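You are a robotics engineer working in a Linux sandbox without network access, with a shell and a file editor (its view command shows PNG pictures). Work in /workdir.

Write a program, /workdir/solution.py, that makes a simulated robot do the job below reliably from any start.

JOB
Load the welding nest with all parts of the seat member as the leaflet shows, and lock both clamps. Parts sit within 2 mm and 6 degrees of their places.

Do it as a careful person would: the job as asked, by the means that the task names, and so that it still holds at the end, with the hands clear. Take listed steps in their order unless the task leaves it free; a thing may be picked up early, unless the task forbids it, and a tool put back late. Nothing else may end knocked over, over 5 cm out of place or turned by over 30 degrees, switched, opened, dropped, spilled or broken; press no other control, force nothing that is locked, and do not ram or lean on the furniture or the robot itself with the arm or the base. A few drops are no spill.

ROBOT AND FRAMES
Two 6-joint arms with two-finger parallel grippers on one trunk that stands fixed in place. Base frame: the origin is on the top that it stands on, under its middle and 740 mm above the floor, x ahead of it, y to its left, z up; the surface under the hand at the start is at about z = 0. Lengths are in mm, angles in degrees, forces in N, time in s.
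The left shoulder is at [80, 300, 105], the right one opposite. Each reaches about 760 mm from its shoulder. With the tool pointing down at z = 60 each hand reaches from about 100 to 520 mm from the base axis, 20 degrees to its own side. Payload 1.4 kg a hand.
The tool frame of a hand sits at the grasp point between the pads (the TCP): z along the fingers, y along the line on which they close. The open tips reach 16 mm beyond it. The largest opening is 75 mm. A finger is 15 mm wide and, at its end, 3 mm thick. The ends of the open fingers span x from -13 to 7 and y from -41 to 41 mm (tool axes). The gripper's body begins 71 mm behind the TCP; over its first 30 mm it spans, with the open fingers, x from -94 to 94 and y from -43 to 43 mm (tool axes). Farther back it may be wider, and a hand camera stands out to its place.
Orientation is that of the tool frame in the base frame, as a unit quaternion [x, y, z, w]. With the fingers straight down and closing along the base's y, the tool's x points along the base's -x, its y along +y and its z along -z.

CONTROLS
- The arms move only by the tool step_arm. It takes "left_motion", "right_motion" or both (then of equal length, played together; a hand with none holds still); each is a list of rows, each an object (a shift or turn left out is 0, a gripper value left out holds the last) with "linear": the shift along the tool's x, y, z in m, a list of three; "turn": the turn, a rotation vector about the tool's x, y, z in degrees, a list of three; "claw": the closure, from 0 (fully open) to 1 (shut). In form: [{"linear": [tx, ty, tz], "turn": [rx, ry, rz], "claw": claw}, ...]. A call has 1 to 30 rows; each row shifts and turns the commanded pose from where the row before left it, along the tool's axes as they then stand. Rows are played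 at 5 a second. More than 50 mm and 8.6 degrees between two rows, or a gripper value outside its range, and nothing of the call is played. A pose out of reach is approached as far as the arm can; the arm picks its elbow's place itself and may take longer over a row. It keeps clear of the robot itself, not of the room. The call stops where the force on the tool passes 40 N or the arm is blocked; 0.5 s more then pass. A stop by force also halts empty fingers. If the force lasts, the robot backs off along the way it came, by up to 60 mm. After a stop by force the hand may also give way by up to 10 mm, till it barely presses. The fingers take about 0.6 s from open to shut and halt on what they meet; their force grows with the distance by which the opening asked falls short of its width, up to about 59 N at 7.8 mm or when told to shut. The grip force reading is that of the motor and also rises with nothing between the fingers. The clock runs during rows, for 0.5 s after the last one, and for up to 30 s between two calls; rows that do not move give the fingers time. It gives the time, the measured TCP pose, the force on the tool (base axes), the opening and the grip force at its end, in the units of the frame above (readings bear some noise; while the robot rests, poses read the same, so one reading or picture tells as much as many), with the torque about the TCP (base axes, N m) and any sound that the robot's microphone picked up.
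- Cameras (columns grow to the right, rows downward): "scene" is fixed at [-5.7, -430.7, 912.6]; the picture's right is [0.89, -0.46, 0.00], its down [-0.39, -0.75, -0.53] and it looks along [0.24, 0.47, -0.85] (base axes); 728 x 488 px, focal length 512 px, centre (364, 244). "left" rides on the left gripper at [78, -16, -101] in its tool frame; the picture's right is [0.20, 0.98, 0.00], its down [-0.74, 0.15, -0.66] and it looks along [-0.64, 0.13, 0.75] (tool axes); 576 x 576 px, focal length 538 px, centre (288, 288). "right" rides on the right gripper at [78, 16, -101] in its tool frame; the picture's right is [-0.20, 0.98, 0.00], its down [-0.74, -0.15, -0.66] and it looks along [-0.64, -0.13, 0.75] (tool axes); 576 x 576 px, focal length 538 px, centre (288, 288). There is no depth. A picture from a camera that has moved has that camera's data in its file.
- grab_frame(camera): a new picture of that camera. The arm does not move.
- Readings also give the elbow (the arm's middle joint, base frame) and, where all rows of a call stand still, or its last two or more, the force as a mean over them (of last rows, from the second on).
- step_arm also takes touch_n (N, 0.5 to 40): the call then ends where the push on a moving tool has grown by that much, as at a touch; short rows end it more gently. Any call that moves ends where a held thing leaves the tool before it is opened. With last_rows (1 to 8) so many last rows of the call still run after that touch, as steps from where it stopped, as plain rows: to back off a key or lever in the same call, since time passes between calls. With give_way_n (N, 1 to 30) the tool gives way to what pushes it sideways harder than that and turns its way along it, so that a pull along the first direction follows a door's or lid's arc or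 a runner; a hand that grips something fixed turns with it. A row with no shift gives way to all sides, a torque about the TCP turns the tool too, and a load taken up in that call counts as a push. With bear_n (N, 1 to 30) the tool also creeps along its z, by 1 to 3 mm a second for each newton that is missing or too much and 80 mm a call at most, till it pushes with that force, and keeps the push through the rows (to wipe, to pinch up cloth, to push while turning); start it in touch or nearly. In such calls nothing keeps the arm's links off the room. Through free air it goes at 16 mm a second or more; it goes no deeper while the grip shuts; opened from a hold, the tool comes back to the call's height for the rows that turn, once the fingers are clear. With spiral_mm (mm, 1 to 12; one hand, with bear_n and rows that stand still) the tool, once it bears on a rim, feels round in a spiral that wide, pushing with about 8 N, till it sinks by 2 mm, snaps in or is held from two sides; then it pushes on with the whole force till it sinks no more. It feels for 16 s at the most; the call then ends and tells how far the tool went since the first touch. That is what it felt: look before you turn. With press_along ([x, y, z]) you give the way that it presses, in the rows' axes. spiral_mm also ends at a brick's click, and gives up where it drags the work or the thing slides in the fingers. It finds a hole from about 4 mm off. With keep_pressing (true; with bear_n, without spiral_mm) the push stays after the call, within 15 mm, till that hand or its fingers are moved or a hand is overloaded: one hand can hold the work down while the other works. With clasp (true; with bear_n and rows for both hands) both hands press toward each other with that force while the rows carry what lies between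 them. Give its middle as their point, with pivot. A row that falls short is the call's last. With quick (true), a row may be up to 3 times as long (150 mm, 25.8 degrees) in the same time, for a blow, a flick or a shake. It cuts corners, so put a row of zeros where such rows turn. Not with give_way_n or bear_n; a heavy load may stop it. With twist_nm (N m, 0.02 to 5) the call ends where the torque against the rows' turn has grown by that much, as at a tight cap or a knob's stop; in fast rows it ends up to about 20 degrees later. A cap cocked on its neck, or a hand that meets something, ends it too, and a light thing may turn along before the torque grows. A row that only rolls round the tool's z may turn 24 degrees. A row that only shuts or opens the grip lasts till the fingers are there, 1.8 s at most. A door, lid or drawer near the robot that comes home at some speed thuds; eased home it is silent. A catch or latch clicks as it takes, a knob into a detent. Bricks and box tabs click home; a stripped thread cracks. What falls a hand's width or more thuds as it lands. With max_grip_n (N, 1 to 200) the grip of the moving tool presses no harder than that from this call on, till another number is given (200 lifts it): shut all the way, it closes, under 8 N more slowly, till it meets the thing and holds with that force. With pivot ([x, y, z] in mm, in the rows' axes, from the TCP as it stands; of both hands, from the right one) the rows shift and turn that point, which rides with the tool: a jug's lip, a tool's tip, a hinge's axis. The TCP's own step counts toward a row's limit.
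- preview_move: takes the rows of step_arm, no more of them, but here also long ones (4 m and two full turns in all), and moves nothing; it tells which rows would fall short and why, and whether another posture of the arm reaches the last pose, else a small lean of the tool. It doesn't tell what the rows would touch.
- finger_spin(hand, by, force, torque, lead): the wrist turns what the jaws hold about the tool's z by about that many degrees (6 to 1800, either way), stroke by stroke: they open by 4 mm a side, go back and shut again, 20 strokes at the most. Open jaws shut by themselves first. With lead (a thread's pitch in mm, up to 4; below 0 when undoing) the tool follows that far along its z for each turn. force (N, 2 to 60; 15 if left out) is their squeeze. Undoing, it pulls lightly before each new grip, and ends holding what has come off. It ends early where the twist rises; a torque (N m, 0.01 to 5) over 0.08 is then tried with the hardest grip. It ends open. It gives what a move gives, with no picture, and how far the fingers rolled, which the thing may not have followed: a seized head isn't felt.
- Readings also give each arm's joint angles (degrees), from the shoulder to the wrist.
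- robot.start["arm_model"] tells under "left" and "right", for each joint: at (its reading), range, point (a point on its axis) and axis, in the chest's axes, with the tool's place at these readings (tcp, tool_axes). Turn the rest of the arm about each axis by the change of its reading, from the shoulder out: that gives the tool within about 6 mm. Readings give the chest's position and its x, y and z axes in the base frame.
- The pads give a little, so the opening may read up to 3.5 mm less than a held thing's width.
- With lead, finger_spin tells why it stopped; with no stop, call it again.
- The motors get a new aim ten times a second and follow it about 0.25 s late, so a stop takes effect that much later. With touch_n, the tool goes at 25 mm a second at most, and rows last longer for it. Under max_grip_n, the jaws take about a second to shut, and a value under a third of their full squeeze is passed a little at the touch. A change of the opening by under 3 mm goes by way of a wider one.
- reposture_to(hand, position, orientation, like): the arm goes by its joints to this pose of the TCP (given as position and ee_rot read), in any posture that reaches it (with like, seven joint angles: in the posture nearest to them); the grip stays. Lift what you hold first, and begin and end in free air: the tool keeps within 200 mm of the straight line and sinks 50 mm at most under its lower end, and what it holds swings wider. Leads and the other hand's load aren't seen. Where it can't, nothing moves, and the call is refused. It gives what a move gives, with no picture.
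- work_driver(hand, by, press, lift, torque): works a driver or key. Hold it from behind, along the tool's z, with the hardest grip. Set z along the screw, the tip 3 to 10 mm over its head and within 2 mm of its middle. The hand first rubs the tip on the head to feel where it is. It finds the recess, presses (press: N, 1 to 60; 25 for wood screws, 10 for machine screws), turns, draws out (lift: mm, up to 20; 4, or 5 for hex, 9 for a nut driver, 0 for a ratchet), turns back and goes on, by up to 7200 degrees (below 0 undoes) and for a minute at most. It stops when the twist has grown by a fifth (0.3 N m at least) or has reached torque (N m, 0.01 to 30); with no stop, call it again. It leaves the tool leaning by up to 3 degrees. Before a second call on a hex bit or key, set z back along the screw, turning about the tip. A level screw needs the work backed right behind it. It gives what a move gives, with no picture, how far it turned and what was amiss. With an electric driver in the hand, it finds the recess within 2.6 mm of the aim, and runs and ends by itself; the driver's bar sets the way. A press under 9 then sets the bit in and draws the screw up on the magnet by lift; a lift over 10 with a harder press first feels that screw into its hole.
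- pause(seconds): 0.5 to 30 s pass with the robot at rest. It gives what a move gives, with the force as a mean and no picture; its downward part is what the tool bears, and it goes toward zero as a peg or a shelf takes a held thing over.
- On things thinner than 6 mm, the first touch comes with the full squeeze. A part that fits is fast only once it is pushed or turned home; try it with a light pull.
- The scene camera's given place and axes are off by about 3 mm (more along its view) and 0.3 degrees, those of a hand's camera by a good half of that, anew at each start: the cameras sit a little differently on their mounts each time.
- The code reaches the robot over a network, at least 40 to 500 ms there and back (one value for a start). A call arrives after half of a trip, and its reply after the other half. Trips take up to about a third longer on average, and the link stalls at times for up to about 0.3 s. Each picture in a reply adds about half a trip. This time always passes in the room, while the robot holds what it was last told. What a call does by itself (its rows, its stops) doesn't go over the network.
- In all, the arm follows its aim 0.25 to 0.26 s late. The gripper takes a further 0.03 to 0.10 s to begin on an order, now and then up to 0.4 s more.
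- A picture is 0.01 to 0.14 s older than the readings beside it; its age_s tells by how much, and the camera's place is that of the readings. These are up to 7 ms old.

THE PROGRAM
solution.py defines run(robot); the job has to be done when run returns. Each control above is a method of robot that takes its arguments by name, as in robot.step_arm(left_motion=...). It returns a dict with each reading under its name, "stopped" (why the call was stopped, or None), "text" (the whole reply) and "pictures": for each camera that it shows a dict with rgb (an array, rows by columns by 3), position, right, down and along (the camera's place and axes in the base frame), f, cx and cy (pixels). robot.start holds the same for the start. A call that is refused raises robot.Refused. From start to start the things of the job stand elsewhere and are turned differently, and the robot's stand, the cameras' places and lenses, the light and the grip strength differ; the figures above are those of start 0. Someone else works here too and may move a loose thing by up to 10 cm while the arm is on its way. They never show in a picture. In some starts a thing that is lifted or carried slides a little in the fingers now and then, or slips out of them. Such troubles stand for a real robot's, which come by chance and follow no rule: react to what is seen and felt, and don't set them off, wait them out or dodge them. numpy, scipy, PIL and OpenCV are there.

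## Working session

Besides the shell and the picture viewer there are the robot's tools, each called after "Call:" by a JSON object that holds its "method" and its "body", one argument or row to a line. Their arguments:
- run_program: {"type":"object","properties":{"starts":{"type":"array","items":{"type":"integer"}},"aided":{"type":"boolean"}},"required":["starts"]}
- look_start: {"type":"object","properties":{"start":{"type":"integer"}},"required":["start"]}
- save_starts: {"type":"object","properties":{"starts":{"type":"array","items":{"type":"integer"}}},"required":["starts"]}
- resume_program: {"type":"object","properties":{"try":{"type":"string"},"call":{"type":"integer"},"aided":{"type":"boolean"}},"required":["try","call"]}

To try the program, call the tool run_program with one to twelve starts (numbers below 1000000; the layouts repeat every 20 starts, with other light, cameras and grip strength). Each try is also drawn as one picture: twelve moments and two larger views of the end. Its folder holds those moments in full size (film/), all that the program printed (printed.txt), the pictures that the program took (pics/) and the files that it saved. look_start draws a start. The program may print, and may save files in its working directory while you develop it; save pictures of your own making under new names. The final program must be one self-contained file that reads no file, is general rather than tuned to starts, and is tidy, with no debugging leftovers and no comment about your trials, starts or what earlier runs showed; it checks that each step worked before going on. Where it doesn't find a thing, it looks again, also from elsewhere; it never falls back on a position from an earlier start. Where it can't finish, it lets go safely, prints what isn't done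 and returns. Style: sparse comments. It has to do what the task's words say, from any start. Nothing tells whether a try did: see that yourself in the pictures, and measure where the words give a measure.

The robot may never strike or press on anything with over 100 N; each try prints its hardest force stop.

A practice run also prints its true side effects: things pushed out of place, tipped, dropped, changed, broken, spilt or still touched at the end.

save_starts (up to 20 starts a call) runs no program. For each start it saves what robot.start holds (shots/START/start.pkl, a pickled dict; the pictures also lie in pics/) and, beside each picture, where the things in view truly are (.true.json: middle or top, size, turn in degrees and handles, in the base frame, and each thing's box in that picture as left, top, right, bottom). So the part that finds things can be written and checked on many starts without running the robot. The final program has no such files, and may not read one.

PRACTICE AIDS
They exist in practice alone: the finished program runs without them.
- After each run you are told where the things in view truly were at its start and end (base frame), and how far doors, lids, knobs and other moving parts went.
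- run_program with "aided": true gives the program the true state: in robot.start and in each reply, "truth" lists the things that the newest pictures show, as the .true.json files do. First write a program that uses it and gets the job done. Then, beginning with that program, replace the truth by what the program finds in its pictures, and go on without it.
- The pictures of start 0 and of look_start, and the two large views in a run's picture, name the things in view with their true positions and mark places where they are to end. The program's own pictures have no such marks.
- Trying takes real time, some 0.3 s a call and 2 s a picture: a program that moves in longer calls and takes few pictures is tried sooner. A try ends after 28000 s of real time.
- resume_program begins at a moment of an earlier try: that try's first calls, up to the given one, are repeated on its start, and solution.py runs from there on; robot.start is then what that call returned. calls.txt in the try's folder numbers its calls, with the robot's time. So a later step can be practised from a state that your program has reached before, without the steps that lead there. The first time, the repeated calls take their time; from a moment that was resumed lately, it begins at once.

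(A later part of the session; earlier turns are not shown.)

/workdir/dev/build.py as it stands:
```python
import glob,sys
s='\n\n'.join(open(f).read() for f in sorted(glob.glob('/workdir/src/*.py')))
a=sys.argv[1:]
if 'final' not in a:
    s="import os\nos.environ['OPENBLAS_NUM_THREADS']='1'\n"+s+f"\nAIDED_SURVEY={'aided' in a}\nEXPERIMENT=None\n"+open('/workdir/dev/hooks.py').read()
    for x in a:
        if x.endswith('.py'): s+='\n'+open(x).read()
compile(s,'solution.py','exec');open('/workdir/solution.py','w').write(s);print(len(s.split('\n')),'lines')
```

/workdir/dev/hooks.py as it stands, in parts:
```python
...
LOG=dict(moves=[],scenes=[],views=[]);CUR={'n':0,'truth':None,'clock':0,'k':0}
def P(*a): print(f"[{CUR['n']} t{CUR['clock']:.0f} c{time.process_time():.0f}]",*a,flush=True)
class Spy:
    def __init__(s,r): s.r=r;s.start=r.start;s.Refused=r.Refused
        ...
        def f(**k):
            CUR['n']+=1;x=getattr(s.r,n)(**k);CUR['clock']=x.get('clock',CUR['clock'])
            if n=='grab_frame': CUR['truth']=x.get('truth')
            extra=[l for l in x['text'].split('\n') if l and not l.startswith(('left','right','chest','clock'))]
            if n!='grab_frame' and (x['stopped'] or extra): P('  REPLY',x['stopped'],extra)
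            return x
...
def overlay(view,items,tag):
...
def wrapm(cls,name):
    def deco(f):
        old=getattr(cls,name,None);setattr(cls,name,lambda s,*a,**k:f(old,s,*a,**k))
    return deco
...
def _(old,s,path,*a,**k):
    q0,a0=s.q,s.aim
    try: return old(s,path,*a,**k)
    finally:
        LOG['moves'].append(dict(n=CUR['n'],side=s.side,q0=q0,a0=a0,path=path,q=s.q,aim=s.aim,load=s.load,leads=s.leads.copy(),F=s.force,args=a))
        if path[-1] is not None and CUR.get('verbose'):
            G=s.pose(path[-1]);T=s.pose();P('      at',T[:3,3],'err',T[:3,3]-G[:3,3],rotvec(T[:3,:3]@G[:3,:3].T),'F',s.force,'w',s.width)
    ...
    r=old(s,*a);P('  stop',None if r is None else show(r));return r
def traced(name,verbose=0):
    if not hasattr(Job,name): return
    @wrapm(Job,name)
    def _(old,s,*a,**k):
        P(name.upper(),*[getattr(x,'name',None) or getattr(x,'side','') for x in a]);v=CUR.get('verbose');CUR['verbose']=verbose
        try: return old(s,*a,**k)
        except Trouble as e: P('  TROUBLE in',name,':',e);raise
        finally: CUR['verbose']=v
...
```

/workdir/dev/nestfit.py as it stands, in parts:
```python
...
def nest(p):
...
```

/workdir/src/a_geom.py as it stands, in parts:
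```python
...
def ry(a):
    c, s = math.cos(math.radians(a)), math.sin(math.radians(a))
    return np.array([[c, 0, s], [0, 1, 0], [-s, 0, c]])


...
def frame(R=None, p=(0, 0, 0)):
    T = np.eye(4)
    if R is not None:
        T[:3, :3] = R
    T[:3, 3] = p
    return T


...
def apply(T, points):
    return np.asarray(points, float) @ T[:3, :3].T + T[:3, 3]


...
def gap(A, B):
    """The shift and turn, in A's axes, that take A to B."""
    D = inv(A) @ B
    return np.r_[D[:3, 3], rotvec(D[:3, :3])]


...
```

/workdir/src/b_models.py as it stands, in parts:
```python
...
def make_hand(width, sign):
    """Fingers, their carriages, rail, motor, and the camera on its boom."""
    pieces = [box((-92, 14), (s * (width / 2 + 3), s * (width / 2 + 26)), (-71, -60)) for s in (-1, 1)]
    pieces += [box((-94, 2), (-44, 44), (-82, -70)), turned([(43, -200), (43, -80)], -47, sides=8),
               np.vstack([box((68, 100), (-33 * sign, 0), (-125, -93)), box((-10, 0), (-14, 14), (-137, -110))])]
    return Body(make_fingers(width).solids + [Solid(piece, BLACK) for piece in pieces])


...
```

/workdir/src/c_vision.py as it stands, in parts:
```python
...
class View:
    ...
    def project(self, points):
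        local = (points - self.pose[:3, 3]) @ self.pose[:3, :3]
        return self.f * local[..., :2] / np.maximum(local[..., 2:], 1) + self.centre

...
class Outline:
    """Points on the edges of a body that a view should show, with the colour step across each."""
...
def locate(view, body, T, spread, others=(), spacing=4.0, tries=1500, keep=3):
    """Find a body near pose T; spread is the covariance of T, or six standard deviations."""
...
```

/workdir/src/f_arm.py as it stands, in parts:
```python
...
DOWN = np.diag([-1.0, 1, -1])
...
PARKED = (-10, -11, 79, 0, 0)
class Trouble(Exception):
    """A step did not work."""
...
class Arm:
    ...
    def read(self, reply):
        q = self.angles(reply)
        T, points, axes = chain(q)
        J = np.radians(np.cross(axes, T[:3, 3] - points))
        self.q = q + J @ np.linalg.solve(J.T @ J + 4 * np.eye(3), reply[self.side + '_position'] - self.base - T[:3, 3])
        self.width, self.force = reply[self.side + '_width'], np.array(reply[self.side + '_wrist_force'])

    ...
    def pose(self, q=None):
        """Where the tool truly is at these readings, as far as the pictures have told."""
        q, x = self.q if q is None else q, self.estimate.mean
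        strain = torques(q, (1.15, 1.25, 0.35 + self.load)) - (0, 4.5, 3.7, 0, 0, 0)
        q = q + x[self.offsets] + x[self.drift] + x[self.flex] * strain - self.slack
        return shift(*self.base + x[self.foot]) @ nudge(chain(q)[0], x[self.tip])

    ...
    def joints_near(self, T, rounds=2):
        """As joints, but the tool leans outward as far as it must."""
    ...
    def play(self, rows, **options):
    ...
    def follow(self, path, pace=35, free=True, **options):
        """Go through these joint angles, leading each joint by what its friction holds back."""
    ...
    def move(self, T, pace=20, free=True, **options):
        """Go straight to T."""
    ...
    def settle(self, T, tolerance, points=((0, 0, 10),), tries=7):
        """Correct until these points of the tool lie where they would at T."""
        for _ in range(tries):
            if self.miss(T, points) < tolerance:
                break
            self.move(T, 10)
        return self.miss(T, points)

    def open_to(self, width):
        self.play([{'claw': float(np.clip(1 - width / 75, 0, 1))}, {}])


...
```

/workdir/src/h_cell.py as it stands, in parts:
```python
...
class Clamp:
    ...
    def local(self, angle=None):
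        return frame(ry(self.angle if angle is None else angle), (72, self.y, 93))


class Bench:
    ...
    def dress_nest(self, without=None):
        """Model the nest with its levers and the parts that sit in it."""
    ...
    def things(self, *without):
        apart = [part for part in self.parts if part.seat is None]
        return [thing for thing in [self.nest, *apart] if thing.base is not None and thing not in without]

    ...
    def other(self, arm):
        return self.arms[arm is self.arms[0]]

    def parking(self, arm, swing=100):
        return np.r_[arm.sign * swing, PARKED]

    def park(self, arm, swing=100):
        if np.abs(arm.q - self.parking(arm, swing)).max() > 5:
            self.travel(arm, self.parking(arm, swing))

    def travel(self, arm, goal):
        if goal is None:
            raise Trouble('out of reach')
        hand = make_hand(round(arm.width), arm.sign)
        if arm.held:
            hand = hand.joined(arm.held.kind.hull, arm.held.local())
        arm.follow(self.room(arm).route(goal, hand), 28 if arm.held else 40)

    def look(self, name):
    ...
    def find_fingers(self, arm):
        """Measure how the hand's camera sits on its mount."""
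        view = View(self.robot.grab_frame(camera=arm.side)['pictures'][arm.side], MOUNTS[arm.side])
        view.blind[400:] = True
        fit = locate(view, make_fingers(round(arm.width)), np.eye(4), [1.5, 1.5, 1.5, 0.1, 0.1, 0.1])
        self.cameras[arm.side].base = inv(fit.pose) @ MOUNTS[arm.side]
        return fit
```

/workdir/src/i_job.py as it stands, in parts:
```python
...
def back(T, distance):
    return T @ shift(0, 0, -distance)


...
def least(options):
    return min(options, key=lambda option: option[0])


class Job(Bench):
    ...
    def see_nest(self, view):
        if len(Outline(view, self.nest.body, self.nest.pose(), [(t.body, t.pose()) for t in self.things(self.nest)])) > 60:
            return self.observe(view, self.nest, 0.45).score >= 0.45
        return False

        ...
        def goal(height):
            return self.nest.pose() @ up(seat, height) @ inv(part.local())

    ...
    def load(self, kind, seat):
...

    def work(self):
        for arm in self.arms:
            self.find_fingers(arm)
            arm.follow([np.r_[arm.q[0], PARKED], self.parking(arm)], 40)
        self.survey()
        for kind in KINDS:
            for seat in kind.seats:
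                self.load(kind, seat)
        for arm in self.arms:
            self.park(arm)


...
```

View /workdir/runs/010_start9/film.png

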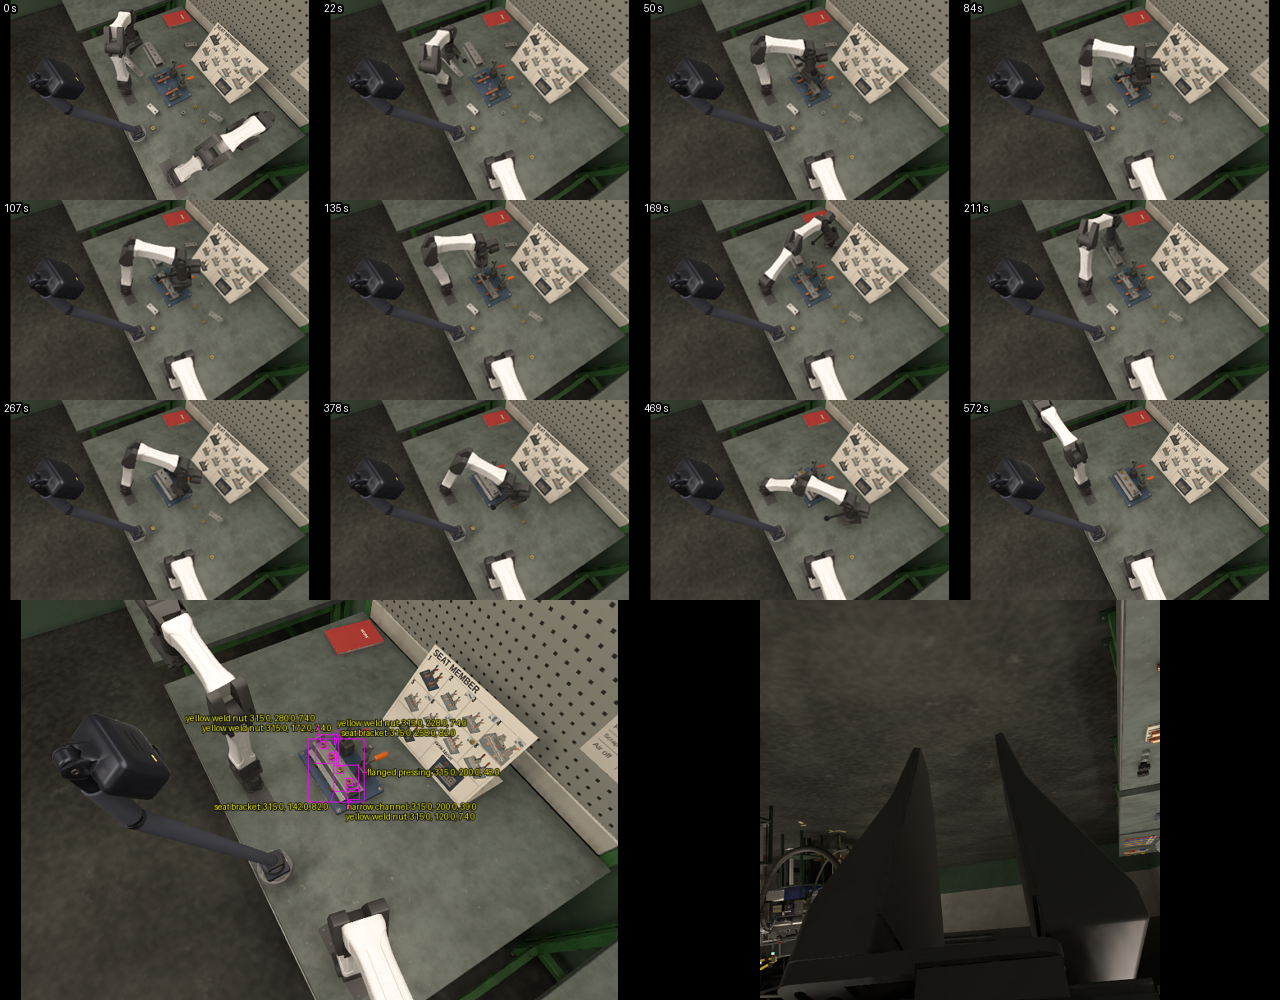

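```bash
cd /workdir; head -c 22000 runs/010_start9/printed.txt
```

```text
[10 t16 c2]     see nest 0.72 n298 d [ 0.5 -1.8 -4.2  0.1  0.1 -0.2] 
[10 t16 c2] LOAD narrow channel 
[10 t16 c2]   plan channel [182.8 472.7   0.    0.    0.  -78.3] 1 left (0, 0, 16, 0) q [ 53.5 -13.3  49.6  42.4  11.5 -46.8] give 0
[13 t20 c2]     see channel 0.89 n442 d [-6.6 -6.7  3.9 -1.   2.3 -2.9] vs truth [-1.7 -0.3 -0.2] tilt 0
[13 t20 c2] PICK left    
[15 t23 c2]     settle 1.6/2.5 in 0
[16 t23 c2]     see channel 0.86 n501 d [-2.  -0.6  0.3  0.2  0.5  0.7] vs truth [-2.5 -0.8 -0.2] tilt 0
[17 t25 c2]     settle 0.6/1.5 in 0
[18 t25 c3]     see channel 0.84 n534 d [-0.7 -0.4  0.1  0.1  0.2  0.1] vs truth [-2.9 -1.1 -0.2] tilt 0
[19 t26 c3]     settle 1.1/1.2 in 1
[20 t28 c3]     width 43.6
[22 t30 c3]     see channel 0.71 n454 d [ 1.1  0.2  0.6  0.2 -0.2  0.1] vs truth [-0.6 -0.1 -2.7] tilt 1
[22 t30 c3] INSERT left 
[24 t42 c5]       at [318.9 203.8 132.1] err [3.9 1.4 0.8] [-0.2 -0.6  0.6] F [-0.3  1.9  1.2] w 43.6
[25 t42 c5]     see channel 0.81 n458 d [-0.2 -0.1  0.2 -0.5  0.  -0. ] vs truth [-4.  -4.2 -4.2] tilt 2
[25 t42 c5]     see nest 0.66 n284 d [-5.5 -5.7 -2.5 -0.5  1.4  0. ] 
[26 t44 c5]       at [316.3 199.2 119.9] err [ 1.3 -0.3  2.5] [-0.2 -0.4  0.2] F [0.6 1.7 0.8] w 43.6
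[27 t44 c5]     settle 1.9/2.0 in 1
[28 t44 c5]     see channel 0.81 n461 d [ 0.  -0.   0.  -0.2  0.   0. ] vs truth [-1.8 -0.  -1.4] tilt 1
[28 t44 c6]     see nest 0.62 n276 d [-1.2 -1.1 -0.2 -0.3  0.1  0.1] 
[38 t54 c6]     settle 0.7/0.9 in 10
[39 t54 c6]       at [314.  200.3 109.7] err [-0.3  0.4  1.3] [ 0.  -0.   0.1] F [ 3.1 -2.2  1.3] w 43.6
[40 t55 c6]       at [313.7 200.3 103.6] err [-1.1  0.1 -1. ] [ 0.1  0.  -0.1] F [0.4 0.1 1.5] w 43.6
[41 t56 c6]       at [314.6 199.8 100.8] err [-0.  -0.2  0.1] [-0.1 -0.   0. ] F [-0.9  0.6  0.9] w 43.6
[42 t57 c6]       at [313.9 199.6  96. ] err [-0.6 -0.1 -0.5] [ 0.1  0.3 -0.1] F [-0.7  0.7  0.7] w 43.6
[43 t58 c6]       at [313.5 199.7  85.8] err [-0.9  0.1 -0.7] [-0.   0.1  0. ] F [0.  0.9 2.1] w 43.6
[44 t59 c6]       at [313.4 199.7  76.1] err [-1.   0.1 -0.3] [-0.   0.2  0. ] F [-0.3  1.1  1.1] w 43.6
[45 t60 c6]       at [312.9 199.6  65.5] err [-1.4  0.3 -0.9] [ 0.  -0.1 -0.2] F [-0.9  0.   2.1] w 43.6
[46 t61 c6]       at [313.1 199.5  56.2] err [-1.   0.8 -0.2] [0.1 0.4 0.1] F [-0.4  0.   1.5] w 43.6
[47 t62 c6]       at [312.9 199.5  49.7] err [-1.5  0.2  1.6] [-0.1  0.1  0. ] F [-1.5  0.2  3.7] w 43.6
[49 t66 c6]       at [315.5 198.1 123.7] err [ 1.5 -0.4  0. ] [ 0.   0.  -0.1] F [ 1.1 -1.  -2.5] w 53.3
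[50 t66 c6]     see nest 0.57 n527 d [ 1.5 -2.7  0.7 -0.6 -0.5 -0. ] 
[50 t66 c6]     see channel 0.81 n363 d [-0.1 -0.1 -1.3 -0.   0.5 -0.1] vs truth [ 0.1  0.  -1.2] tilt 0
[50 t66 c6] LOAD crush tube 
[50 t66 c8]   plan tube [299.8 -14.3   0.    0.    0.  -65.3] 1 left (0, 0, 8, 0) q [-52.9  30.4  -4.7  54.2   1.   -1.1] give 0
[53 t73 c8]     see tube 0.69 n97 d [ 5.5 -4.5 -2.6 -1.  -0.8  0.1] vs truth [-1.1  0.2 -0.2] tilt 0
[53 t73 c8] PICK left    
[55 t76 c8]     settle 2.1/2.5 in 0
[56 t76 c8]     see tube 0.67 n120 d [ 0.7 -0.5  0.5 -1.  -1.   0.2] vs truth [-1.1  0.3 -0.1] tilt 0
[57 t77 c8]     settle 1.0/1.5 in 0
[58 t77 c9]     see tube 0.74 n139 d [-0.3  0.2  0.4 -0.7 -0.4  0.5] vs truth [-0.9  0.7 -0.1] tilt 0
[59 t78 c9]     settle 1.1/1.2 in 1
[60 t80 c9]     width 16.6
[62 t82 c9]     see tube 0.67 n81 d [ 1.2 -0.5  1.  -0.2  0.2 -0.2] vs truth [ 1.4 -1.6 -0.6] tilt 1
[62 t82 c9] INSERT left 
[63 t84 c9]       at [308.5 121.  144.2] err [-2.5  2.9  4.2] [ 0.2 -0.1 -0.1] F [ 3.  -2.9  2.5] w 16.6
[64 t84 c9]     see tube 0.73 n81 d [-0.8 -0.4  1.  -0.2 -0.1  0.2] vs truth [-1.3  2.9 -1.9] tilt 1
[64 t84 c9]     see nest 0.67 n614 d [-3.8  2.7 -0.3  0.   0.7  0.1] 
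[65 t86 c9]       at [314.  119.5 126.3] err [ 1.2 -0.5 -0.4] [-0.2 -0.2  0. ] F [-0.6 -0.7  1.9] w 16.6
[65 t86 c9]     settle 1.9/2.0 in 0
[66 t86 c9]     see tube 0.73 n82 d [-0.4 -0.1  0.5  0.1  0.1  0.1] vs truth [ 1.3 -0.9 -1.5] tilt 0
[66 t86 c10]     see nest 0.67 n626 d [ 0.4 -0.7 -0.4 -0.1  0.1 -0. ] 
[72 t92 c10]     settle 0.5/0.9 in 6
[73 t93 c10]       at [312.5 119.7 112.9] err [-0.6  0.3 -4. ] [ 0.1  0.1 -0.1] F [1.  0.1 1.6] w 16.6
[74 t93 c10]       at [312.8 119.5 112.9] err [-0.1  0.  -0.3] [ 0.1  0.  -0. ] F [-1.8  2.1 -0.9] w 16.6
[75 t94 c10]       at [312.8 119.3 108. ] err [-0.2 -0.1 -1.1] [-0.1  0.   0.1] F [ 0.5 -0.6  1.6] w 16.6
[76 t95 c10]       at [313.8 118.4 106.1] err [ 0.8 -1.1  1.1] [-0.2 -0.3 -0.1] F [ 0.1 -0.2  2.2] w 16.6
[77 t96 c10]       at [313.5 118.5  96.6] err [ 0.7 -0.7  1.6] [-0.2 -0.2  0. ] F [-0.1 -0.9  1.8] w 16.6
[78 t97 c10]       at [313.6 118.4  86.9] err [ 1.3 -0.3  1.9] [-0.1 -0.1  0.1] F [ 0.4 -1.1  2. ] w 16.6
[79 t98 c10]       at [313.2 118.9  76.7] err [ 0.5 -0.2  1.7] [-0.1 -0.1 -0.2] F [-0.6  0.2  2.4] w 16.6
[80 t99 c10]       at [313.2 118.8  66.7] err [ 0.4 -0.5  1.7] [-0.2 -0.2 -0.1] F [ 0.4 -0.4  1.6] w 16.6
[81 t100 c10]       at [313.5 118.7  61. ] err [ 0.7 -0.6  2.3] [-0.3 -0.4  0.1] F [-1.1 -0.6  1.7] w 16.6
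[83 t104 c10]       at [316.4 118.  131.2] err [2.1 0.1 0. ] [-0.2 -0.4  0.1] F [ 0.  -0.7 -3.9] w 26.6
[84 t104 c10]     see nest 0.68 n595 d [ 1.9 -2.  -0.2 -0.4 -0.3  0.2] 
[84 t104 c10]     see tube 0.61 n53 d [ 1.8 -0.8 -2.5 -1.3 -0.6 -0. ] vs truth [ 0.5 -0.2 -0.1] tilt 0
[84 t104 c10] LOAD crush tube 
[84 t104 c11]   plan tube [ 525.3   92.8    0.     0.     0.  -151.3] 6 left (0, 0, 24, 0) q [-27.3  47.  -32.1  58.   20.6 -52.1] give 3
[87 t111 c12]     see tube 0.74 n99 d [ 3.1 -2.8 -4.5 -0.5 -0.5 -0. ] vs truth [-2.5 -0.9 -0. ] tilt 0
[87 t111 c12] PICK left    
[90 t114 c12]     settle 2.2/2.5 in 1
[91 t114 c12]     see tube 0.75 n119 d [-2.5 -0.7 -1.  -0.3 -0.  -0. ] vs truth [-1.6 -0.4 -0. ] tilt 0
[94 t118 c12]     settle 1.2/1.5 in 2
[95 t118 c12]     see tube 0.74 n137 d [-1.3  1.  -0.8  0.1 -0.5  0.1] vs truth [-0.8 -0.5 -0.1] tilt 0
[102 t124 c12]     settle 4.0/1.2 in 7
[103 t125 c12]     width 16.9
[105 t127 c12]     see tube 0.65 n104 d [-0.7 -2.2 -2.4  0.1  0.1  0.1] vs truth [ 1.9  0.2 -1.2] tilt 1
[105 t127 c12] INSERT left 
[106 t132 c13]       at [310.4 273.4 153.7] err [-2.9 -2.3  4.3] [-1.1 -0.5 -0.3] F [ 2.5 -2.2  2.6] w 16.9
[107 t132 c13]     see tube 0.76 n104 d [-1.  -0.6  0.7 -0.1  0.1  0.1] vs truth [-3.3  0.4 -2.3] tilt 3
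[107 t132 c13]     see nest 0.68 n359 d [-5.6 -0.2 -2.2 -0.   1.1 -0. ] 
[108 t134 c13]       at [315.2 276.9 133.6] err [ 2.2 -0.6 -2.7] [ 0.   0.3 -0.3] F [-0.1 -1.   1.7] w 16.9
[108 t134 c13]     settle 1.9/2.0 in 0
[109 t134 c13]     see tube 0.71 n105 d [-0.9 -0.2  0.9  0.1 -0.5 -0. ] vs truth [ 0.6 -0.1  0.2] tilt 1
[109 t134 c13]     see nest 0.70 n436 d [ 0.9 -0.4  0.5 -0.1  0.1  0. ] 
[115 t139 c13]     settle 0.3/0.9 in 6
[116 t140 c13]       at [314.  278.3 127.6] err [ 0.1 -0.   0.9] [-0.1 -0.2 -0.2] F [ 0.1 -0.1  1.8] w 16.9
[117 t141 c13]       at [312.8 278.5 123.2] err [-1.   0.5  0.4] [ 0.2  0.  -0. ] F [0.  1.4 2.4] w 16.9
[118 t141 c13]       at [312.9 278.7 118.4] err [-0.9  0.4 -0.2] [ 0.1 -0.  -0. ] F [-0.1  0.3  1.2] w 16.9
[119 t142 c13]       at [313.7 278.5 114.9] err [-0.1  0.3  0.3] [-0.  -0.2  0.2] F [0.  0.3 2.3] w 16.9
[120 t143 c14]       at [313.9 278.4 104.1] err [ 0.1 -0.1 -0.5] [ 0.1 -0.1  0. ] F [0.  1.  1.9] w 16.9
[121 t144 c14]       at [313.9 278.4  94.1] err [ 0.1  0.2 -0.5] [ 0.1  0.  -0. ] F [-0.9  0.2  1.2] w 16.9
[122 t145 c14]       at [313.8 278.4  85.1] err [0.1 0.7 0.5] [-0. -0. -0.] F [ 0.2 -1.4  3.1] w 16.9
[123 t146 c14]       at [313.5 278.5  74.6] err [-0.2 -0.2 -0. ] [ 0.   0.  -0.2] F [-0.8 -0.3  3.1] w 16.9
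[124 t147 c14]       at [313.3 278.4  69.9] err [-0.5 -0.4  1.6] [ 0.  -0.  -0.3] F [0.1 0.1 5.7] w 16.9
[126 t151 c14]       at [315.2 278.1 141.4] err [ 1.3 -0.8  0.4] [-0.3 -0.6  0.2] F [-1.5  1.1 -3.7] w 26.6
[127 t151 c14]     see nest 0.71 n351 d [ 3.  -0.9  0.  -0.2 -0.3 -0. ] 
[127 t151 c14]     see tube 0.80 n52 d [ 0.2  0.2 -0.8  0.3 -0.1 -0.1] vs truth [ 0.  -0.1 -0.4] tilt 0
[127 t151 c14] LOAD short stiffener 
[127 t151 c14]   plan stiffener [648.8 425.3   0.    0.    0.  156.1] 6 left (0, 0, 38, 0) q [ 16.4  60.9 -53.5  50.2 -23.6  35.1] give 5
[130 t158 c14]     see stiffener 0.71 n336 d [ 1.5 -2.8 -5.2 -0.5 -0.7  0.2] vs truth [-2.3  2.8  0.7] tilt 0
[130 t158 c14] PICK left    
[135 t164 c15]     settle 2.4/2.5 in 3
[136 t164 c15]     see stiffener 0.68 n393 d [-3.2 -0.3  2.3 -0.7  0.3 -0. ] vs truth [-0.9  1.3  0.8] tilt 0
[139 t167 c15]     settle 1.2/1.5 in 2
[140 t167 c15]     see stiffener 0.68 n454 d [-0.7 -0.7  0.  -0.3 -0.2 -0. ] vs truth [-0.3  1.   0.9] tilt 0
[143 t170 c15]     settle 1.1/1.2 in 3
[144 t171 c15]     width 32.8
[146 t172 c15]     see stiffener 0.61 n382 d [ 0.3  0.4 -0.6  0.2  0.3 -0.1] vs truth [0.7 2.4 2.6] tilt 1
[146 t172 c15] INSERT left 
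[147 t178 c16]       at [310.8 208.7 139.2] err [-3.3 -0.1 -4.5] [-0.1  1.4  0.2] F [-0.3  2.1  1.5] w 32.8
[148 t178 c16]     see stiffener 0.62 n382 d [ 0.3  0.1 -0.   0.  -0.2  0.1] vs truth [-1.5 -0.2 -0.9] tilt 1
[148 t178 c16]     see nest 0.67 n599 d [-1.2 -0.4 -0.2 -0.2 -0.   0.1] 
[149 t181 c16]       at [312.5 207.8  99.3] err [-1.2  0.  -1. ] [0.  0.4 0.2] F [-0.7  0.9  1.6] w 32.8
[149 t181 c16]     settle 1.5/2.0 in 0
[150 t181 c17]     see stiffener 0.66 n384 d [-0.7 -0.1  0.1  0.   0.2  0.1] vs truth [-2.4  0.6 -0.8] tilt 1
[150 t181 c17]     see nest 0.74 n585 d [-1.7 -0.1 -0.3 -0.1  0.   0. ] 
[160 t190 c17]     settle 1.1/0.9 in 10
[161 t191 c17]       at [313.  207.4  91.6] err [-0.8  0.4 -0.1] [0.  0.3 0.1] F [-1.2  0.2  2. ] w 32.8
[162 t192 c17]       at [312.9 207.4  86.7] err [-0.8 -0.2 -0.5] [ 0.1  0.3 -0.1] F [0.1 0.6 1.7] w 32.8
[163 t193 c17]       at [312.8 207.4  82.1] err [-0.7  0.4 -1. ] [0.  0.2 0.1] F [-1.1 -0.4  2.7] w 32.8
[164 t193 c17]       at [313.4 207.3  78.6] err [-0.4 -0.3 -0.6] [ 0.   0.  -0.1] F [0.2 0.4 1.9] w 32.8
[165 t194 c17]       at [313.4 207.3  68.4] err [-0.1  0.5 -0.7] [ 0.  -0.  -0.2] F [-0.1  0.   1.9] w 32.8
[166 t195 c17]       at [313.5 207.3  64.8] err [-0.3 -0.1  1.9] [ 0.   0.1 -0.2] F [0.  1.3 7. ] w 32.8
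[168 t200 c17]       at [310.8 207.7 135. ] err [-3.6 -0.1 -1.4] [-0.  -0.2  0.3] F [-0.6  1.  -2.3] w 42.8
[169 t200 c17]     see nest 0.68 n655 d [ 2.9  0.6  0.4  0.  -0.5  0.2] 
[169 t200 c17]     see stiffener 0.71 n192 d [ 2.  -0.2  1.2 -0.5  0.4 -0.1] vs truth [0.2 2.2 0.3] tilt 0
[169 t200 c17] LOAD flanged pressing 
[169 t200 c18]   plan pressing [363.8 493.7   0.    0.    0.  -93.6] 2 left (0, 0, 8, 0) q [ 34.9  22.    8.7  52.1   7.2 -49.4] give 0
[172 t208 c18]     see pressing 0.75 n844 d [ 4.1 -2.7 -0.3 -1.7  0.3 -0.1] vs truth [3.5 3.  1.3] tilt 0
[172 t208 c18] PICK left    
[174 t211 c18]     settle 2.4/2.5 in 0
[175 t211 c18]     see pressing 0.69 n950 d [-0.3 -0.5  0.1 -0.6  0.3  0.4] vs truth [4.1 3.  1.5] tilt 0
[177 t214 c18]     settle 1.0/1.5 in 1
[178 t214 c19]     see pressing 0.56 n911 d [-0.3 -1.3 -0.1 -0.2  0.1  0.2] vs truth [3.8 3.2 1.5] tilt 0
[179 t215 c19]     settle 0.8/1.2 in 1
[180 t217 c19]     width 50.4
[182 t219 c19]     see pressing 0.56 n740 d [-0.4 -0.7  0.5 -2.3 -0.   0.1] vs truth [2.6 2.  1.5] tilt 1
[182 t219 c19] INSERT left 
[184 t228 c20]       at [313.5 201.7 141.7] err [ 2.2 -0.3  2.7] [-0.6 -0.6 -0.9] F [-3.9  2.5 -3.8] w 50.4
[185 t228 c20]     see pressing 0.51 n705 d [-1.5 -0.2  0.9 -0.5  0.3 -0. ] vs truth [-0.2  0.4 -0.8] tilt 2
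[185 t228 c21]     see nest 0.73 n192 d [-1.2  0.5 -0.5  0.2  0.1  0.1] 
[186 t231 c21]       at [314.4 197.1  94.9] err [ 1.8 -1.1  4.1] [-0.4 -0.6 -0.2] F [0.7 1.3 1.3] w 50.4
[189 t234 c21]     settle 0.9/2.0 in 3
[190 t234 c21]     see pressing 0.53 n722 d [-0.  -0.1  0.  -0.   0.  -0. ] vs truth [ 0.6 -0.1 -0.3] tilt 1
[190 t234 c21]     see nest 0.65 n185 d [-0.5 -0.8  0.3 -0.1 -0.1 -0.1] 
[193 t237 c21]     settle 0.8/0.9 in 3
[194 t238 c21]       at [310.8 199.1  81.2] err [-0.9  0.6 -1. ] [ 0.1  0.2 -0.5] F [1.6 0.2 0.7] w 50.4
[195 t239 c21]       at [312.3 197.9  77.8] err [-0.2 -0.  -0.2] [-0.  -0.2 -0.2] F [-0.1  0.5  1.2] w 50.4
[196 t239 c21]       at [313.6 197.1  74.3] err [ 1.2 -0.9  0.3] [-0.1 -0.2  0.1] F [0.6 0.  0.8] w 50.4
[197 t240 c21]       at [312.3 197.7  70.9] err [-0.1 -0.1  0.9] [-0.  -0.   0.1] F [0.2 0.7 1.6] w 50.4
[198 t241 c21]       at [312.6 198.   61.7] err [0.5 0.8 1.8] [0.3 0.2 0.1] F [-0.8 -0.6  2.3] w 50.4
[199 t242 c21]       at [312.6 198.   58.5] err [0.3 0.3 3. ] [0.1 0.1 0.1] F [ 2.1 -0.8  5.6] w 50.4
[201 t246 c21]       at [314.7 197.1 127.3] err [-1.5  1.2 -3.2] [ 0.2  0.4 -0.1] F [ 1.   0.5 -3.1] w 59.4
[202 t246 c22]     see nest 0.37 n654 d [ 1.5 -2.6  0.7 -0.3 -0.2 -0.1] 
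[202 t246 c22]     see pressing 0.65 n732 d [-3.1 -1.   1.3 -2.2 -0.4  0.1] vs truth [-0.9 -1.5  0.7] tilt 0
[202 t246 c22] LOAD seat bracket 
[202 t246 c22]   plan bracket [154.7 107.3   0.    0.    0.  -76.6] 1 left (0, 0, 8, 0) q [-67.5   3.9  33.2  43.4  -0.5  10.6] give 0
[205 t251 c23]     see nest 0.76 n84 d [-4.8 -1.8 -0.8 -0.4  0.5  0.1] 
[205 t251 c23]     see bracket 0.72 n201 d [-1.2 -1.9  1.3 -0.   0.5 -0.6] vs truth [ 0.8 -0.4 -0.7] tilt 0
[205 t251 c23] PICK left    
[207 t254 c23]     settle 2.3/2.5 in 0
[208 t254 c23]     see bracket 0.71 n245 d [-0.1 -1.   1.4 -0.3  0.2  0.8] vs truth [ 0.8 -0.5 -0.6] tilt 0
[210 t256 c23]     settle 1.0/1.5 in 1
[211 t256 c23]     see bracket 0.75 n310 d [-0.1 -0.6  1.3 -0.2 -0.4  0.2] vs truth [ 0.7 -0.4 -0.5] tilt 0
[211 t256 c23]     settle 1.0/1.2 in 0
[212 t259 c23]     width 35.3
[214 t260 c23]     see bracket 0.61 n248 d [-0.3 -0.4  0.6 -0.1 -0.1  0.1] vs truth [ 1.7 -1.7 -0.3] tilt 0
[214 t260 c23] INSERT left 
[215 t264 c23]       at [316.1 101.6 133.1] err [ 3.9  1.5 -0. ] [-0.  -0.5  1.5] F [-4.   2.4 -2.9] w 35.3
[216 t264 c24]     see bracket 0.74 n252 d [-0.2  0.1  0.2 -0.3 -0.3 -0.5] vs truth [-0.1  0.9 -1.4] tilt 0
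[216 t264 c24]     see nest 0.65 n324 d [0.7 0.9 0.8 0.1 0.6 0.1] 
[217 t266 c24]       at [314.7  99.  119.7] err [-0.3 -1.5  0.9] [-0.2  0.2 -0.6] F [ 0.5 -0.2  2. ] w 35.3
[218 t267 c24]     settle 1.6/2.0 in 1
[219 t267 c24]     see bracket 0.73 n249 d [-0.4 -0.   0.2 -0.3 -0.5 -0.1] vs truth [ 0.3  0.2 -0.6] tilt 1
[219 t267 c25]     see nest 0.58 n428 d [ 0.2 -1.   0.5 -0.1 -0.2 -0.2] 
[222 t270 c25]     settle 0.6/0.9 in 3
[223 t271 c25]       at [313.1  99.2 108.2] err [-0.   0.5 -1.1] [ 0.   0.1 -0. ] F [ 2.8 -3.2  0.7] w 35.3
[224 t272 c25]       at [313.5  98.4 106.2] err [-0.2 -0.1  1.1] [ 0.  -0.  -0.1] F [ 1.9 -1.2  1.6] w 35.3
[225 t273 c25]       at [312.7  98.2 101.2] err [-0.9 -0.3  0. ] [-0.1  0.1 -0. ] F [ 0.5 -1.4  1.2] w 35.3
[226 t273 c25]       at [312.8  98.1  98.8] err [-0.7 -0.2  1.6] [-0.1  0.  -0.1] F [ 0.2 -0.1  2.6] w 35.3
[227 t274 c25]       at [313.3  98.7  88.7] err [0.1 0.6 1.7] [0.3 0.1 0. ] F [-0.3 -1.1  1.4] w 35.3
[228 t275 c25]       at [313.3  98.8  86.9] err [-0.2  0.4  2.2] [0.2 0.1 0. ] F [ 0.2 -1.   2.1] w 35.3
[230 t278 c25]       at [314.6  98.9 122.8] err [-0.1  1.3 -0.9] [0.4 0.4 0.1] F [-0.7  0.1 -4.5] w 45.4
[231 t278 c25]     see nest 0.53 n587 d [ 1.6 -0.9  0.2 -0.2  0.3 -0.1] 
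[231 t278 c25]     see bracket 0.66 n217 d [ 0.3 -0.2 -0.6  0.1 -0.1  0.4] vs truth [-0.1 -0.4 -1.4] tilt 0
[231 t278 c25] LOAD seat bracket 
[231 t278 c26]   plan bracket [ 466.6 -122.1    0.     0.     0.   -64. ] 32 right (180, 0, 0, 0) q [ 23.4  41.9 -19.6  68.   -0.2 -92.7] give inf
[237 t300 c26]     see bracket 0.81 n294 d [ 3.8 -4.  -5.2 -2.6  1.6 -0.9] vs truth [ 3.9  2.3 -1. ] tilt 0
[237 t300 c26] PICK right    
[239 t303 c26]     settle 1.9/2.5 in 0
[240 t303 c26]     see bracket 0.74 n262 d [-2.  -1.   0.4 -0.4  0.6  0.2] vs truth [ 4.6  2.2 -1. ] tilt 0
[241 t305 c26]     settle 0.9/1.5 in 0
[242 t305 c27]     see bracket 0.76 n289 d [-0.2  0.7  0.7 -0.3  0.2  0.1] vs truth [ 5.2  2.4 -1. ] tilt 0
[244 t307 c27]     settle 0.9/1.2 in 2
[245 t309 c27]     width 35.3
[247 t311 c27]     see bracket 0.81 n209 d [-0.3  1.4 -0.1 -0.2  0.1 -0.4] vs truth [ 5.9  3.  -0.9] tilt 1
[247 t311 c27]   stop [200. -20.   0.   0.   0. 150.]
[247 t311 c27] SET_DOWN right 
[250 t320 c27]     see bracket 0.65 n208 d [-0.4  0.4 -0.5  0.1 -0.1 -0.1] vs truth [ 6.6  0.5 -0.2] tilt 1
[252 t323 c27]     settle 1.4/2.5 in 1
[255 t326 c27]   plan bracket [199.9 -19.6   0.    0.    0.  150. ] 1 left (180, 0, 0, 0) q [-67.3  19.8  14.8  53.5   1.1 -35.6] give 0
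[259 t338 c28]     see nest 0.61 n133 d [-3.1  0.  -1.  -0.1  0.4  0.3] 
[259 t338 c28]     see bracket 0.75 n245 d [ 3.9  5.9  2.3  0.3  0.4 -3. ] vs truth [ 1.4 -0.7 -1.2] tilt 0
[259 t338 c28] PICK left    
[261 t342 c28]     settle 2.0/2.5 in 0
[262 t342 c28]     see bracket 0.75 n271 d [ 2.4  2.1  2.1  0.5  0.2 -0.2] vs truth [ 0.7 -0.5 -1.1] tilt 0
[263 t344 c28]     settle 1.1/1.5 in 0
[264 t344 c29]     see bracket 0.77 n292 d [ 2.1  0.8  2.2  0.6  0.  -0.1] vs truth [ 0.3 -0.2 -0.9] tilt 0
[266 t346 c29]     settle 0.9/1.2 in 2
[267 t347 c29]     width 35.3
[269 t349 c29]     see bracket 0.61 n199 d [ 0.4  0.6  1.1  0.6  0.1 -0.1] vs truth [ 0.3 -1.   0.3] tilt 1
[269 t349 c29]     see nest 0.63 n77 d [-2.3 -1.3 -0.8 -0.2  0.2  0.4] 
[269 t349 c29] INSERT left 
[270 t356 c29]       at [315.4 301.  126.4] err [ 2.8  2.1 -2.4] [ 0.2  0.3 -0. ] F [-0.8 -0.9  1.5] w 35.3
[271 t356 c29]     see bracket 0.63 n200 d [ 0.2 -0.   0.4 -0.3  0.1 -0. ] vs truth [ 0.3  0.4 -2.6] tilt 1
[271 t356 c30]     see nest 0.56 n967 d [ 0.5  0.9 -1.   0.3 -0.2 -0.2] 
[272 t357 c30]       at [313.7 301.8 114.6] err [ 0.3 -0.1  0.3] [-0.2  0.2  0. ] F [5.1 0.7 1.7] w 35.3
[272 t357 c30]     settle 1.8/2.0 in 0
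[273 t357 c30]     see bracket 0.69 n199 d [ 0.   0.1  0.   0.2 -0.  -0. ] vs truth [-1.4 -0.8 -1.6] tilt 1
[273 t357 c30]     see nest 0.55 n1016 d [-1.  -0.3 -0.1  0.   0.1 -0.1] 
[278 t362 c30]     settle 0.6/0.9 in 5
[279 t363 c30]       at [312.1 300.8 106.3] err [-0.5  0.8  0.2] [ 0.   0.1 -0. ] F [ 2.  -1.2  1.2] w 35.3
[280 t364 c30]       at [313.4 300.4 101. ] err [ 0.1 -0.4 -0.8] [-0.1  0.1 -0.1] F [-0.1  0.4  1.9] w 35.3
[281 t365 c30]       at [313.3 299.9  96.6] err [ 0.1 -0.8 -1. ] [-0.2  0.1  0.1] F [ 0.5 -1.6  2.1] w 35.3
[282 t366 c30]       at [313.3 299.9  93.1] err [ 0.3 -0.2 -0.4] [0.  0.1 0.1] F [-0.4 -0.8  1.9] w 35.3
[283 t367 c30]       at [313.6 300.5  82.7] err [ 0.5 -0.3 -0.9] [ 0.   0.1 -0. ] F [ 0.  -0.6  2.7] w 35.3
[284 t368 c30]       at [313.9 300.6  82.7] err [0.9 0.1 1.4] [ 0.1  0.1 -0.2] F [ 2.1 -1.2  4.3] w 35.3
[286 t370 c30]       at [316.7 300.6 119.3] err [1.7 0.1 1.2] [-0.1 -0.6  0.1] F [ 0.4 -0.3 -3.3] w 45.4
[287 t370 c30]     see nest 0.56 n1333 d [ 1.3  0.3 -0.6  0.  -0.4 -0.1] 
[287 t370 c31]     see bracket 0.63 n245 d [-0.   0.2 -0.7  0.3  0.3 -0.7] vs truth [-0.1  0.3 -1.5] tilt 0
[287 t370 c31] LOAD yellow weld nut 
[287 t370 c31]   plan nut [392.3  -9.4   0.    0.    0.  110.3] 1 left (0, 0, 24, 0) q [-46.3  30.7  -0.9  38.2  15.  -32.2] give 0
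[290 t378 c32]     see nest 0.65 n98 d [-1.7  0.7 -0.9  0.   0.5 -0. ] 
[290 t378 c32]     see nut 0.84 n92 d [-3.8 -2.6  0.5 -0.2  0.6  0.1] vs truth [ 0.2  0.  -0.2] tilt 0
[290 t378 c32] PICK left    
[294 t383 c32]     settle 1.2/2.5 in 2
[295 t383 c32]     see nut 0.76 n119 d [-1.4  0.2  3.5  1.5 -0.6  0.9] vs truth [ 0.5 -0.  -0.1] tilt 0
[298 t386 c32]     settle 1.5/1.5 in 2
[299 t386 c32]     see nut 0.72 n128 d [ 1.5  1.2  0.7  0.8 -0.8  1.1] vs truth [ 0.4  0.1 -0.1] tilt 0
[306 t392 c32]     settle 0.8/0.8 in 7
[307 t394 c32]     width 18.0
[309 t395 c32]     see nut 0.77 n77 d [-2.   0.7  2.3  0.1  2.  -0. ] vs truth [ 0.9 -1.5  2.3] tilt 0
[309 t395 c33]     see nest 0.68 n93 d [ 2.1 -2.4 -0.8 -0.4 -0.2  0.1] 
[309 t395 c33] INSERT left 
[310 t400 c33]       at [309.8 126.6 132.2] err [-2.2  3.8  4.4] [0.3 0.1 0.3] F [ 2.2 -2.7  1.9] w 18.0
[311 t400 c33]     see nut 0.80 n78 d [ 3.4  0.4 -1.9 -0.  -2.7 -1.3] vs truth [-2.4  2.2 -2.3] tilt 2
[311 t400 c33]     see nest 0.56 n776 d [-3.7  1.5 -1.7  0.   0.7  0.4] 
[312 t402 c33]       at [313.1 126.3 112.1] err [ 1.1  0.4 -3.3] [0.  0.1 0.1] F [-0.5  0.6  2.5] w 18.0
[313 t402 c33]     settle 1.2/2.0 in 1
[314 t402 c34]     see nut 0.78 n79 d [ 1.1  0.  -0.7 -0.4 -0.4 -1.3] vs truth [ 1.4 -2.3 -0. ] tilt 2
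[314 t402 c34]     see nest 0.51 n1027 d [ 2.4 -2.1  0.8 -0.3 -0.3 -0.2] 
[315 t404 c34]     settle 0.3/0.9 in 1
[316 t405 c34]       at [312.6 124.  108.5] err [ 1.6 -1.2  1.9] [-0.2 -0.4  0. ] F [ 2.7 -0.7  1.8] w 18.0
[317 t406 c34]       at [311.5 124.7 103.4] err [ 0.8 -0.2  0.9] [-0.1 -0.2  0.1] F [ 0.5 -0.1  2.4] w 18.0
[318 t407 c34]       at [311.3 124.8  97. ] err [ 0.3 -0.3 -1.4] [ 0.1  0.2 -0.1] F [-0.6  0.5  2. ] w 18.0
[319 t407 c34]       at [311.3 124.8  93.3] err [ 0.5 -0.2 -0.8] [-0.1  0.   0.1] F [ 3.  -1.8  1.9] w 18.0
[320 t409 c34]       at [311.6 124.5  85.5] err [ 0.4 -0.9  1.1] [-0.2 -0.2  0. ] F [ 0.9 -0.9  4. ] w 18.0
[321 t409 c34]       at [311.4 124.5  85.4] err [ 0.5 -0.6  1. ] [-0.2 -0.2 -0.1] F [-1.6  0.1  7. ] w 18.0
[323 t413 c34]       at [312.6 126.4 120.2] err [ 0.1  1.9 -0.7] [-0.1 -0.   0.2] F [ 0.4 -0.4 -2.4] w 28.1
[324 t413 c34]     see nest 0.47 n973 d [ 2.1 -1.5  0.1 -0.3 -0.2  0.2] 
[324 t413 c34]     see nut 0.79 n103 d [ 0.2 -0.2 -0.8 -1.2 -1.6 -0.2] vs truth [-0.1  0.1 -1.5] tilt 0
[324 t413 c35] LOAD yellow weld nut 
[324 t413 c35]   plan nut [92.3 -5.6  0.   0.   0.   7.7] 3 left (0, 0, -16, 0) q [-68.3  16.9  23.4  51.4 -14.7 -74.2] give 1
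[327 t419 c35]     see nut 0.57 n96 d [ 0.5 -2.1  4.3 -0.2 -0.3  0.5] vs truth [-1.5  1.  -1.5] tilt 0
[327 t419 c35] PICK left    
[330 t423 c35]     settle 2.3/2.5 in 1
[331 t423 c35]     see nut 0.67 n125 d [-0.2 -0.3  1.4  0.2  2.6  1.7] vs truth [-1.1  0.9 -1.5] tilt 0
[333 t425 c35]     settle 0.9/1.5 in 1
[334 t425 c36]     see nut 0.68 n134 d [-0.1 -0.3  1.1 -1.   2.9  0.3] vs truth [-0.7  1.1 -1.5] tilt 0
[341 t431 c36]     settle 0.9/0.8 in 7
[342 t432 c36]     width 18.0
[344 t434 c36]     see nut 0.69 n85 d [-0.4 -0.5  0.9  0.1  3.5  1.1] vs truth [-0.4  1.3 -1.3] tilt 0
[344 t434 c36] INSERT left 
[3
```

```bash
cd /workdir; python3 - <<'E'
import re
s=open('src/i_job.py').read()
s=s.replace('''    def work(self):
''','''    def see_clamp(self, view, clamp):
        """Measure how far a lever is open."""
        self.dress_nest(clamp)
        self.see_nest(view)
        others = [(thing.body, thing.pose()) for thing in self.things()]
        fits = [locate(view, clamp.body, self.nest.pose() @ clamp.local(angle), [0.4, 0.4, 0.4, 0.1, 9, 0.1], others,
                       tries=200, keep=1) for angle in range(0, 101, 20)]
        fit = max(fits, key=lambda f: f.score * min(1, f.count / 25))
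        if fit.score > 0.5:
            clamp.angle = gap(self.nest.pose(), fit.pose)[4]
        self.dress_nest()
        return fit.score > 0.5

    def swing(self, clamp, point, width, goal, grip):
        """Take a lever at this point of it and turn it to the angle goal."""
        def tool(angle, pitch):
            return self.nest.pose() @ frame(ry(-pitch) @ DOWN, apply(clamp.local(angle), point))

        def effort(room, angle, pitch):
            T = tool(angle, pitch)
            return room.effort([T], back(T, 50), make_hand(width + 20, room.arm.sign))

        self.dress_nest(clamp)
        rooms = [self.room(arm) for arm in self.arms]
        self.dress_nest()
        pitches = range(-16, 49, 8)
        efforts = {room: [[effort(room, angle, p) for p in pitches] for angle in (clamp.angle, goal)] for room in rooms}
        cost, arm, first, last = least((a + b + abs(q - p - min(24, clamp.angle - goal)) / 4 + (p / 20) ** 2, room.arm, p, q)
                                       for room, (starts, ends) in efforts.items()
                                       for a, p in zip(starts, pitches) for b, q in zip(ends, pitches))
        if math.isinf(cost):
            raise Trouble(f'the {clamp.name} is out of reach')
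        self.park(self.other(arm))
        arm.open_to(width + 20)
        self.travel(arm, arm.joints_near(back(tool(clamp.angle, first), 50)))
        self.see_clamp(self.look(arm.side), clamp)
        for distance, tolerance in ((30, 3), (0, 2)):
            arm.move(back(tool(clamp.angle, first), distance), 15)
            arm.settle(back(tool(clamp.angle, first), distance), tolerance)
        try:
            arm.play([{'claw': 1}, {}], max_grip_n=grip)
            if abs(arm.width - width) > 5:
                raise Trouble(f'the fingers missed the {clamp.name}')
            for angle, pitch in np.linspace((clamp.angle, first), (goal, last), 2 + int((clamp.angle - goal) / 3))[1:]:
                arm.move(tool(angle, pitch), 8, False)
            clamp.angle = max(goal, -3)
            self.dress_nest()
        finally:
            arm.play([{'claw': 1 - (width + 20) / 75}, {}], max_grip_n=200)
            arm.move(back(arm.pose(), 50))
        self.see_clamp(self.look(arm.side), clamp)

    def lock(self, clamp):
        if clamp.angle > 45:
            self.swing(clamp, (-78, 0, 0), 11, 28, 8)
        self.swing(clamp, (0, 0, 78), 18, -12, 200)

    def work(self):
''')
s=s.replace('''                self.load(kind, seat)
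''','''                self.load(kind, seat)
        for clamp in self.clamps:
            self.lock(clamp)
''')
open('src/i_job.py','w').write(s)
s=open('dev/hooks.py').read()
s=s.replace('''def P(*a): print(f"[{CUR['n']} t{CUR['clock']:.0f} c{time.process_time():.0f}]",*a,flush=True)''','''def P(*a):
    with open('log.txt','a') as f: print(f"[{CUR['n']} t{CUR['clock']:.0f} c{time.process_time():.0f}]",*a,file=f)''')
s=s.replace('''def traced(''','''@wrapm(Job,'see_clamp')
def _(old,s,view,clamp):
    r=old(s,view,clamp);T=s.nest.pose()@clamp.local()
    view.items.append((view.project(apply(T,Outline(view,clamp.body,T,[],3).points)),(0,255,255)));overlay(view,view.items,view.tag)
    P('    clamp',clamp.name,r,f'{clamp.angle:.1f}','truth',[t['now'] for t in view.truth or [] if t['name'].startswith(clamp.name[:3]) and 'now' in t]);return r
def traced(''')
s=s.replace('''    finally:
        j=CUR['job']''','''    except Exception as e: P(traceback.format_exc());print('EXC',CUR['n'],repr(e))
    finally:
        j=CUR['job']''')
open('dev/hooks.py','w').write(s)
open('dev/x_clamp.py','w').write('''
def EXPERIMENT(robot):
    s=Job(robot)
    for arm in s.arms:
        s.find_fingers(arm)
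        arm.follow([np.r_[arm.q[0], PARKED], s.parking(arm)], 40)
    s.survey()
    for c in s.clamps: s.lock(c)
    for a in s.arms: s.park(a)
    v=s.look('scene')
    for c in s.clamps: s.see_clamp(v,c)
''')
E
python3 dev/build.py aided dev/x_clamp.py
```

```text
1405 lines
```

Call:
{"method": "run_program", "body": {
  "starts": [1],
  "aided": true
}}

```text
start 1: the program ran to its end; ended at 171 s after 136 calls; force stops 0; side effects: none; picture: runs/011_start1/film.png
truly, at the start (base frame, mm): narrow channel middle [157.0, 126.0, 9.0], turned -106.0 degrees; short stiffener middle [487.0, 292.0, 16.0], turned 59.0 degrees; flanged pressing middle [339.0, 395.0, 18.0], turned -119.0 degrees; crush tube middle [330.0, -363.0, 16.0], turned -161.0 degrees; seat bracket middle [175.0, -139.0, 15.0], turned -16.0 degrees; crush tube middle [300.0, -158.0, 16.0], turned 85.0 degrees; seat bracket middle [184.0, -226.0, 15.0], turned 167.0 degrees; yellow weld nut middle [434.0, -174.0, 5.0], turned -119.0 degrees; yellow weld nut middle [442.0, -373.0, 5.0], turned 114.0 degrees; yellow weld nut middle [471.0, -307.0, 5.0], turned -153.0 degrees; red nest clamp middle [417.0, 104.0, 106.0], turned to 98.0 degrees (shut -3.0, open 98.0); orange nest clamp middle [417.0, -4.0, 106.0], turned to 98.0 degrees (shut -3.0, open 98.0); leaflet middle [720.0, 123.0, 133.0], turned -95.0 degrees
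truly, at the end (base frame, mm): short stiffener middle [487.0, 292.0, 16.0], turned 59.0 degrees; flanged pressing middle [339.0, 395.0, 18.0], turned -119.0 degrees; crush tube middle [330.0, -363.0, 16.0], turned -161.0 degrees; seat bracket middle [175.0, -139.0, 15.0], turned -16.0 degrees; crush tube middle [300.0, -158.0, 16.0], turned 85.0 degrees; seat bracket middle [184.0, -226.0, 15.0], turned 167.0 degrees; yellow weld nut middle [434.0, -174.0, 5.0], turned -119.0 degrees; yellow weld nut middle [442.0, -373.0, 5.0], turned 114.0 degrees; yellow weld nut middle [471.0, -307.0, 5.0], turned -153.0 degrees
truly, parts that move: red nest clamp turns from -3 (shut) to 98 (open) degrees: 98 at the start, -3 to 98 on the way, -3 at the end; orange nest clamp turns from -3 (shut) to 98 (open) degrees: 98 at the start, -3 to 98 on the way, -3 at the end
```

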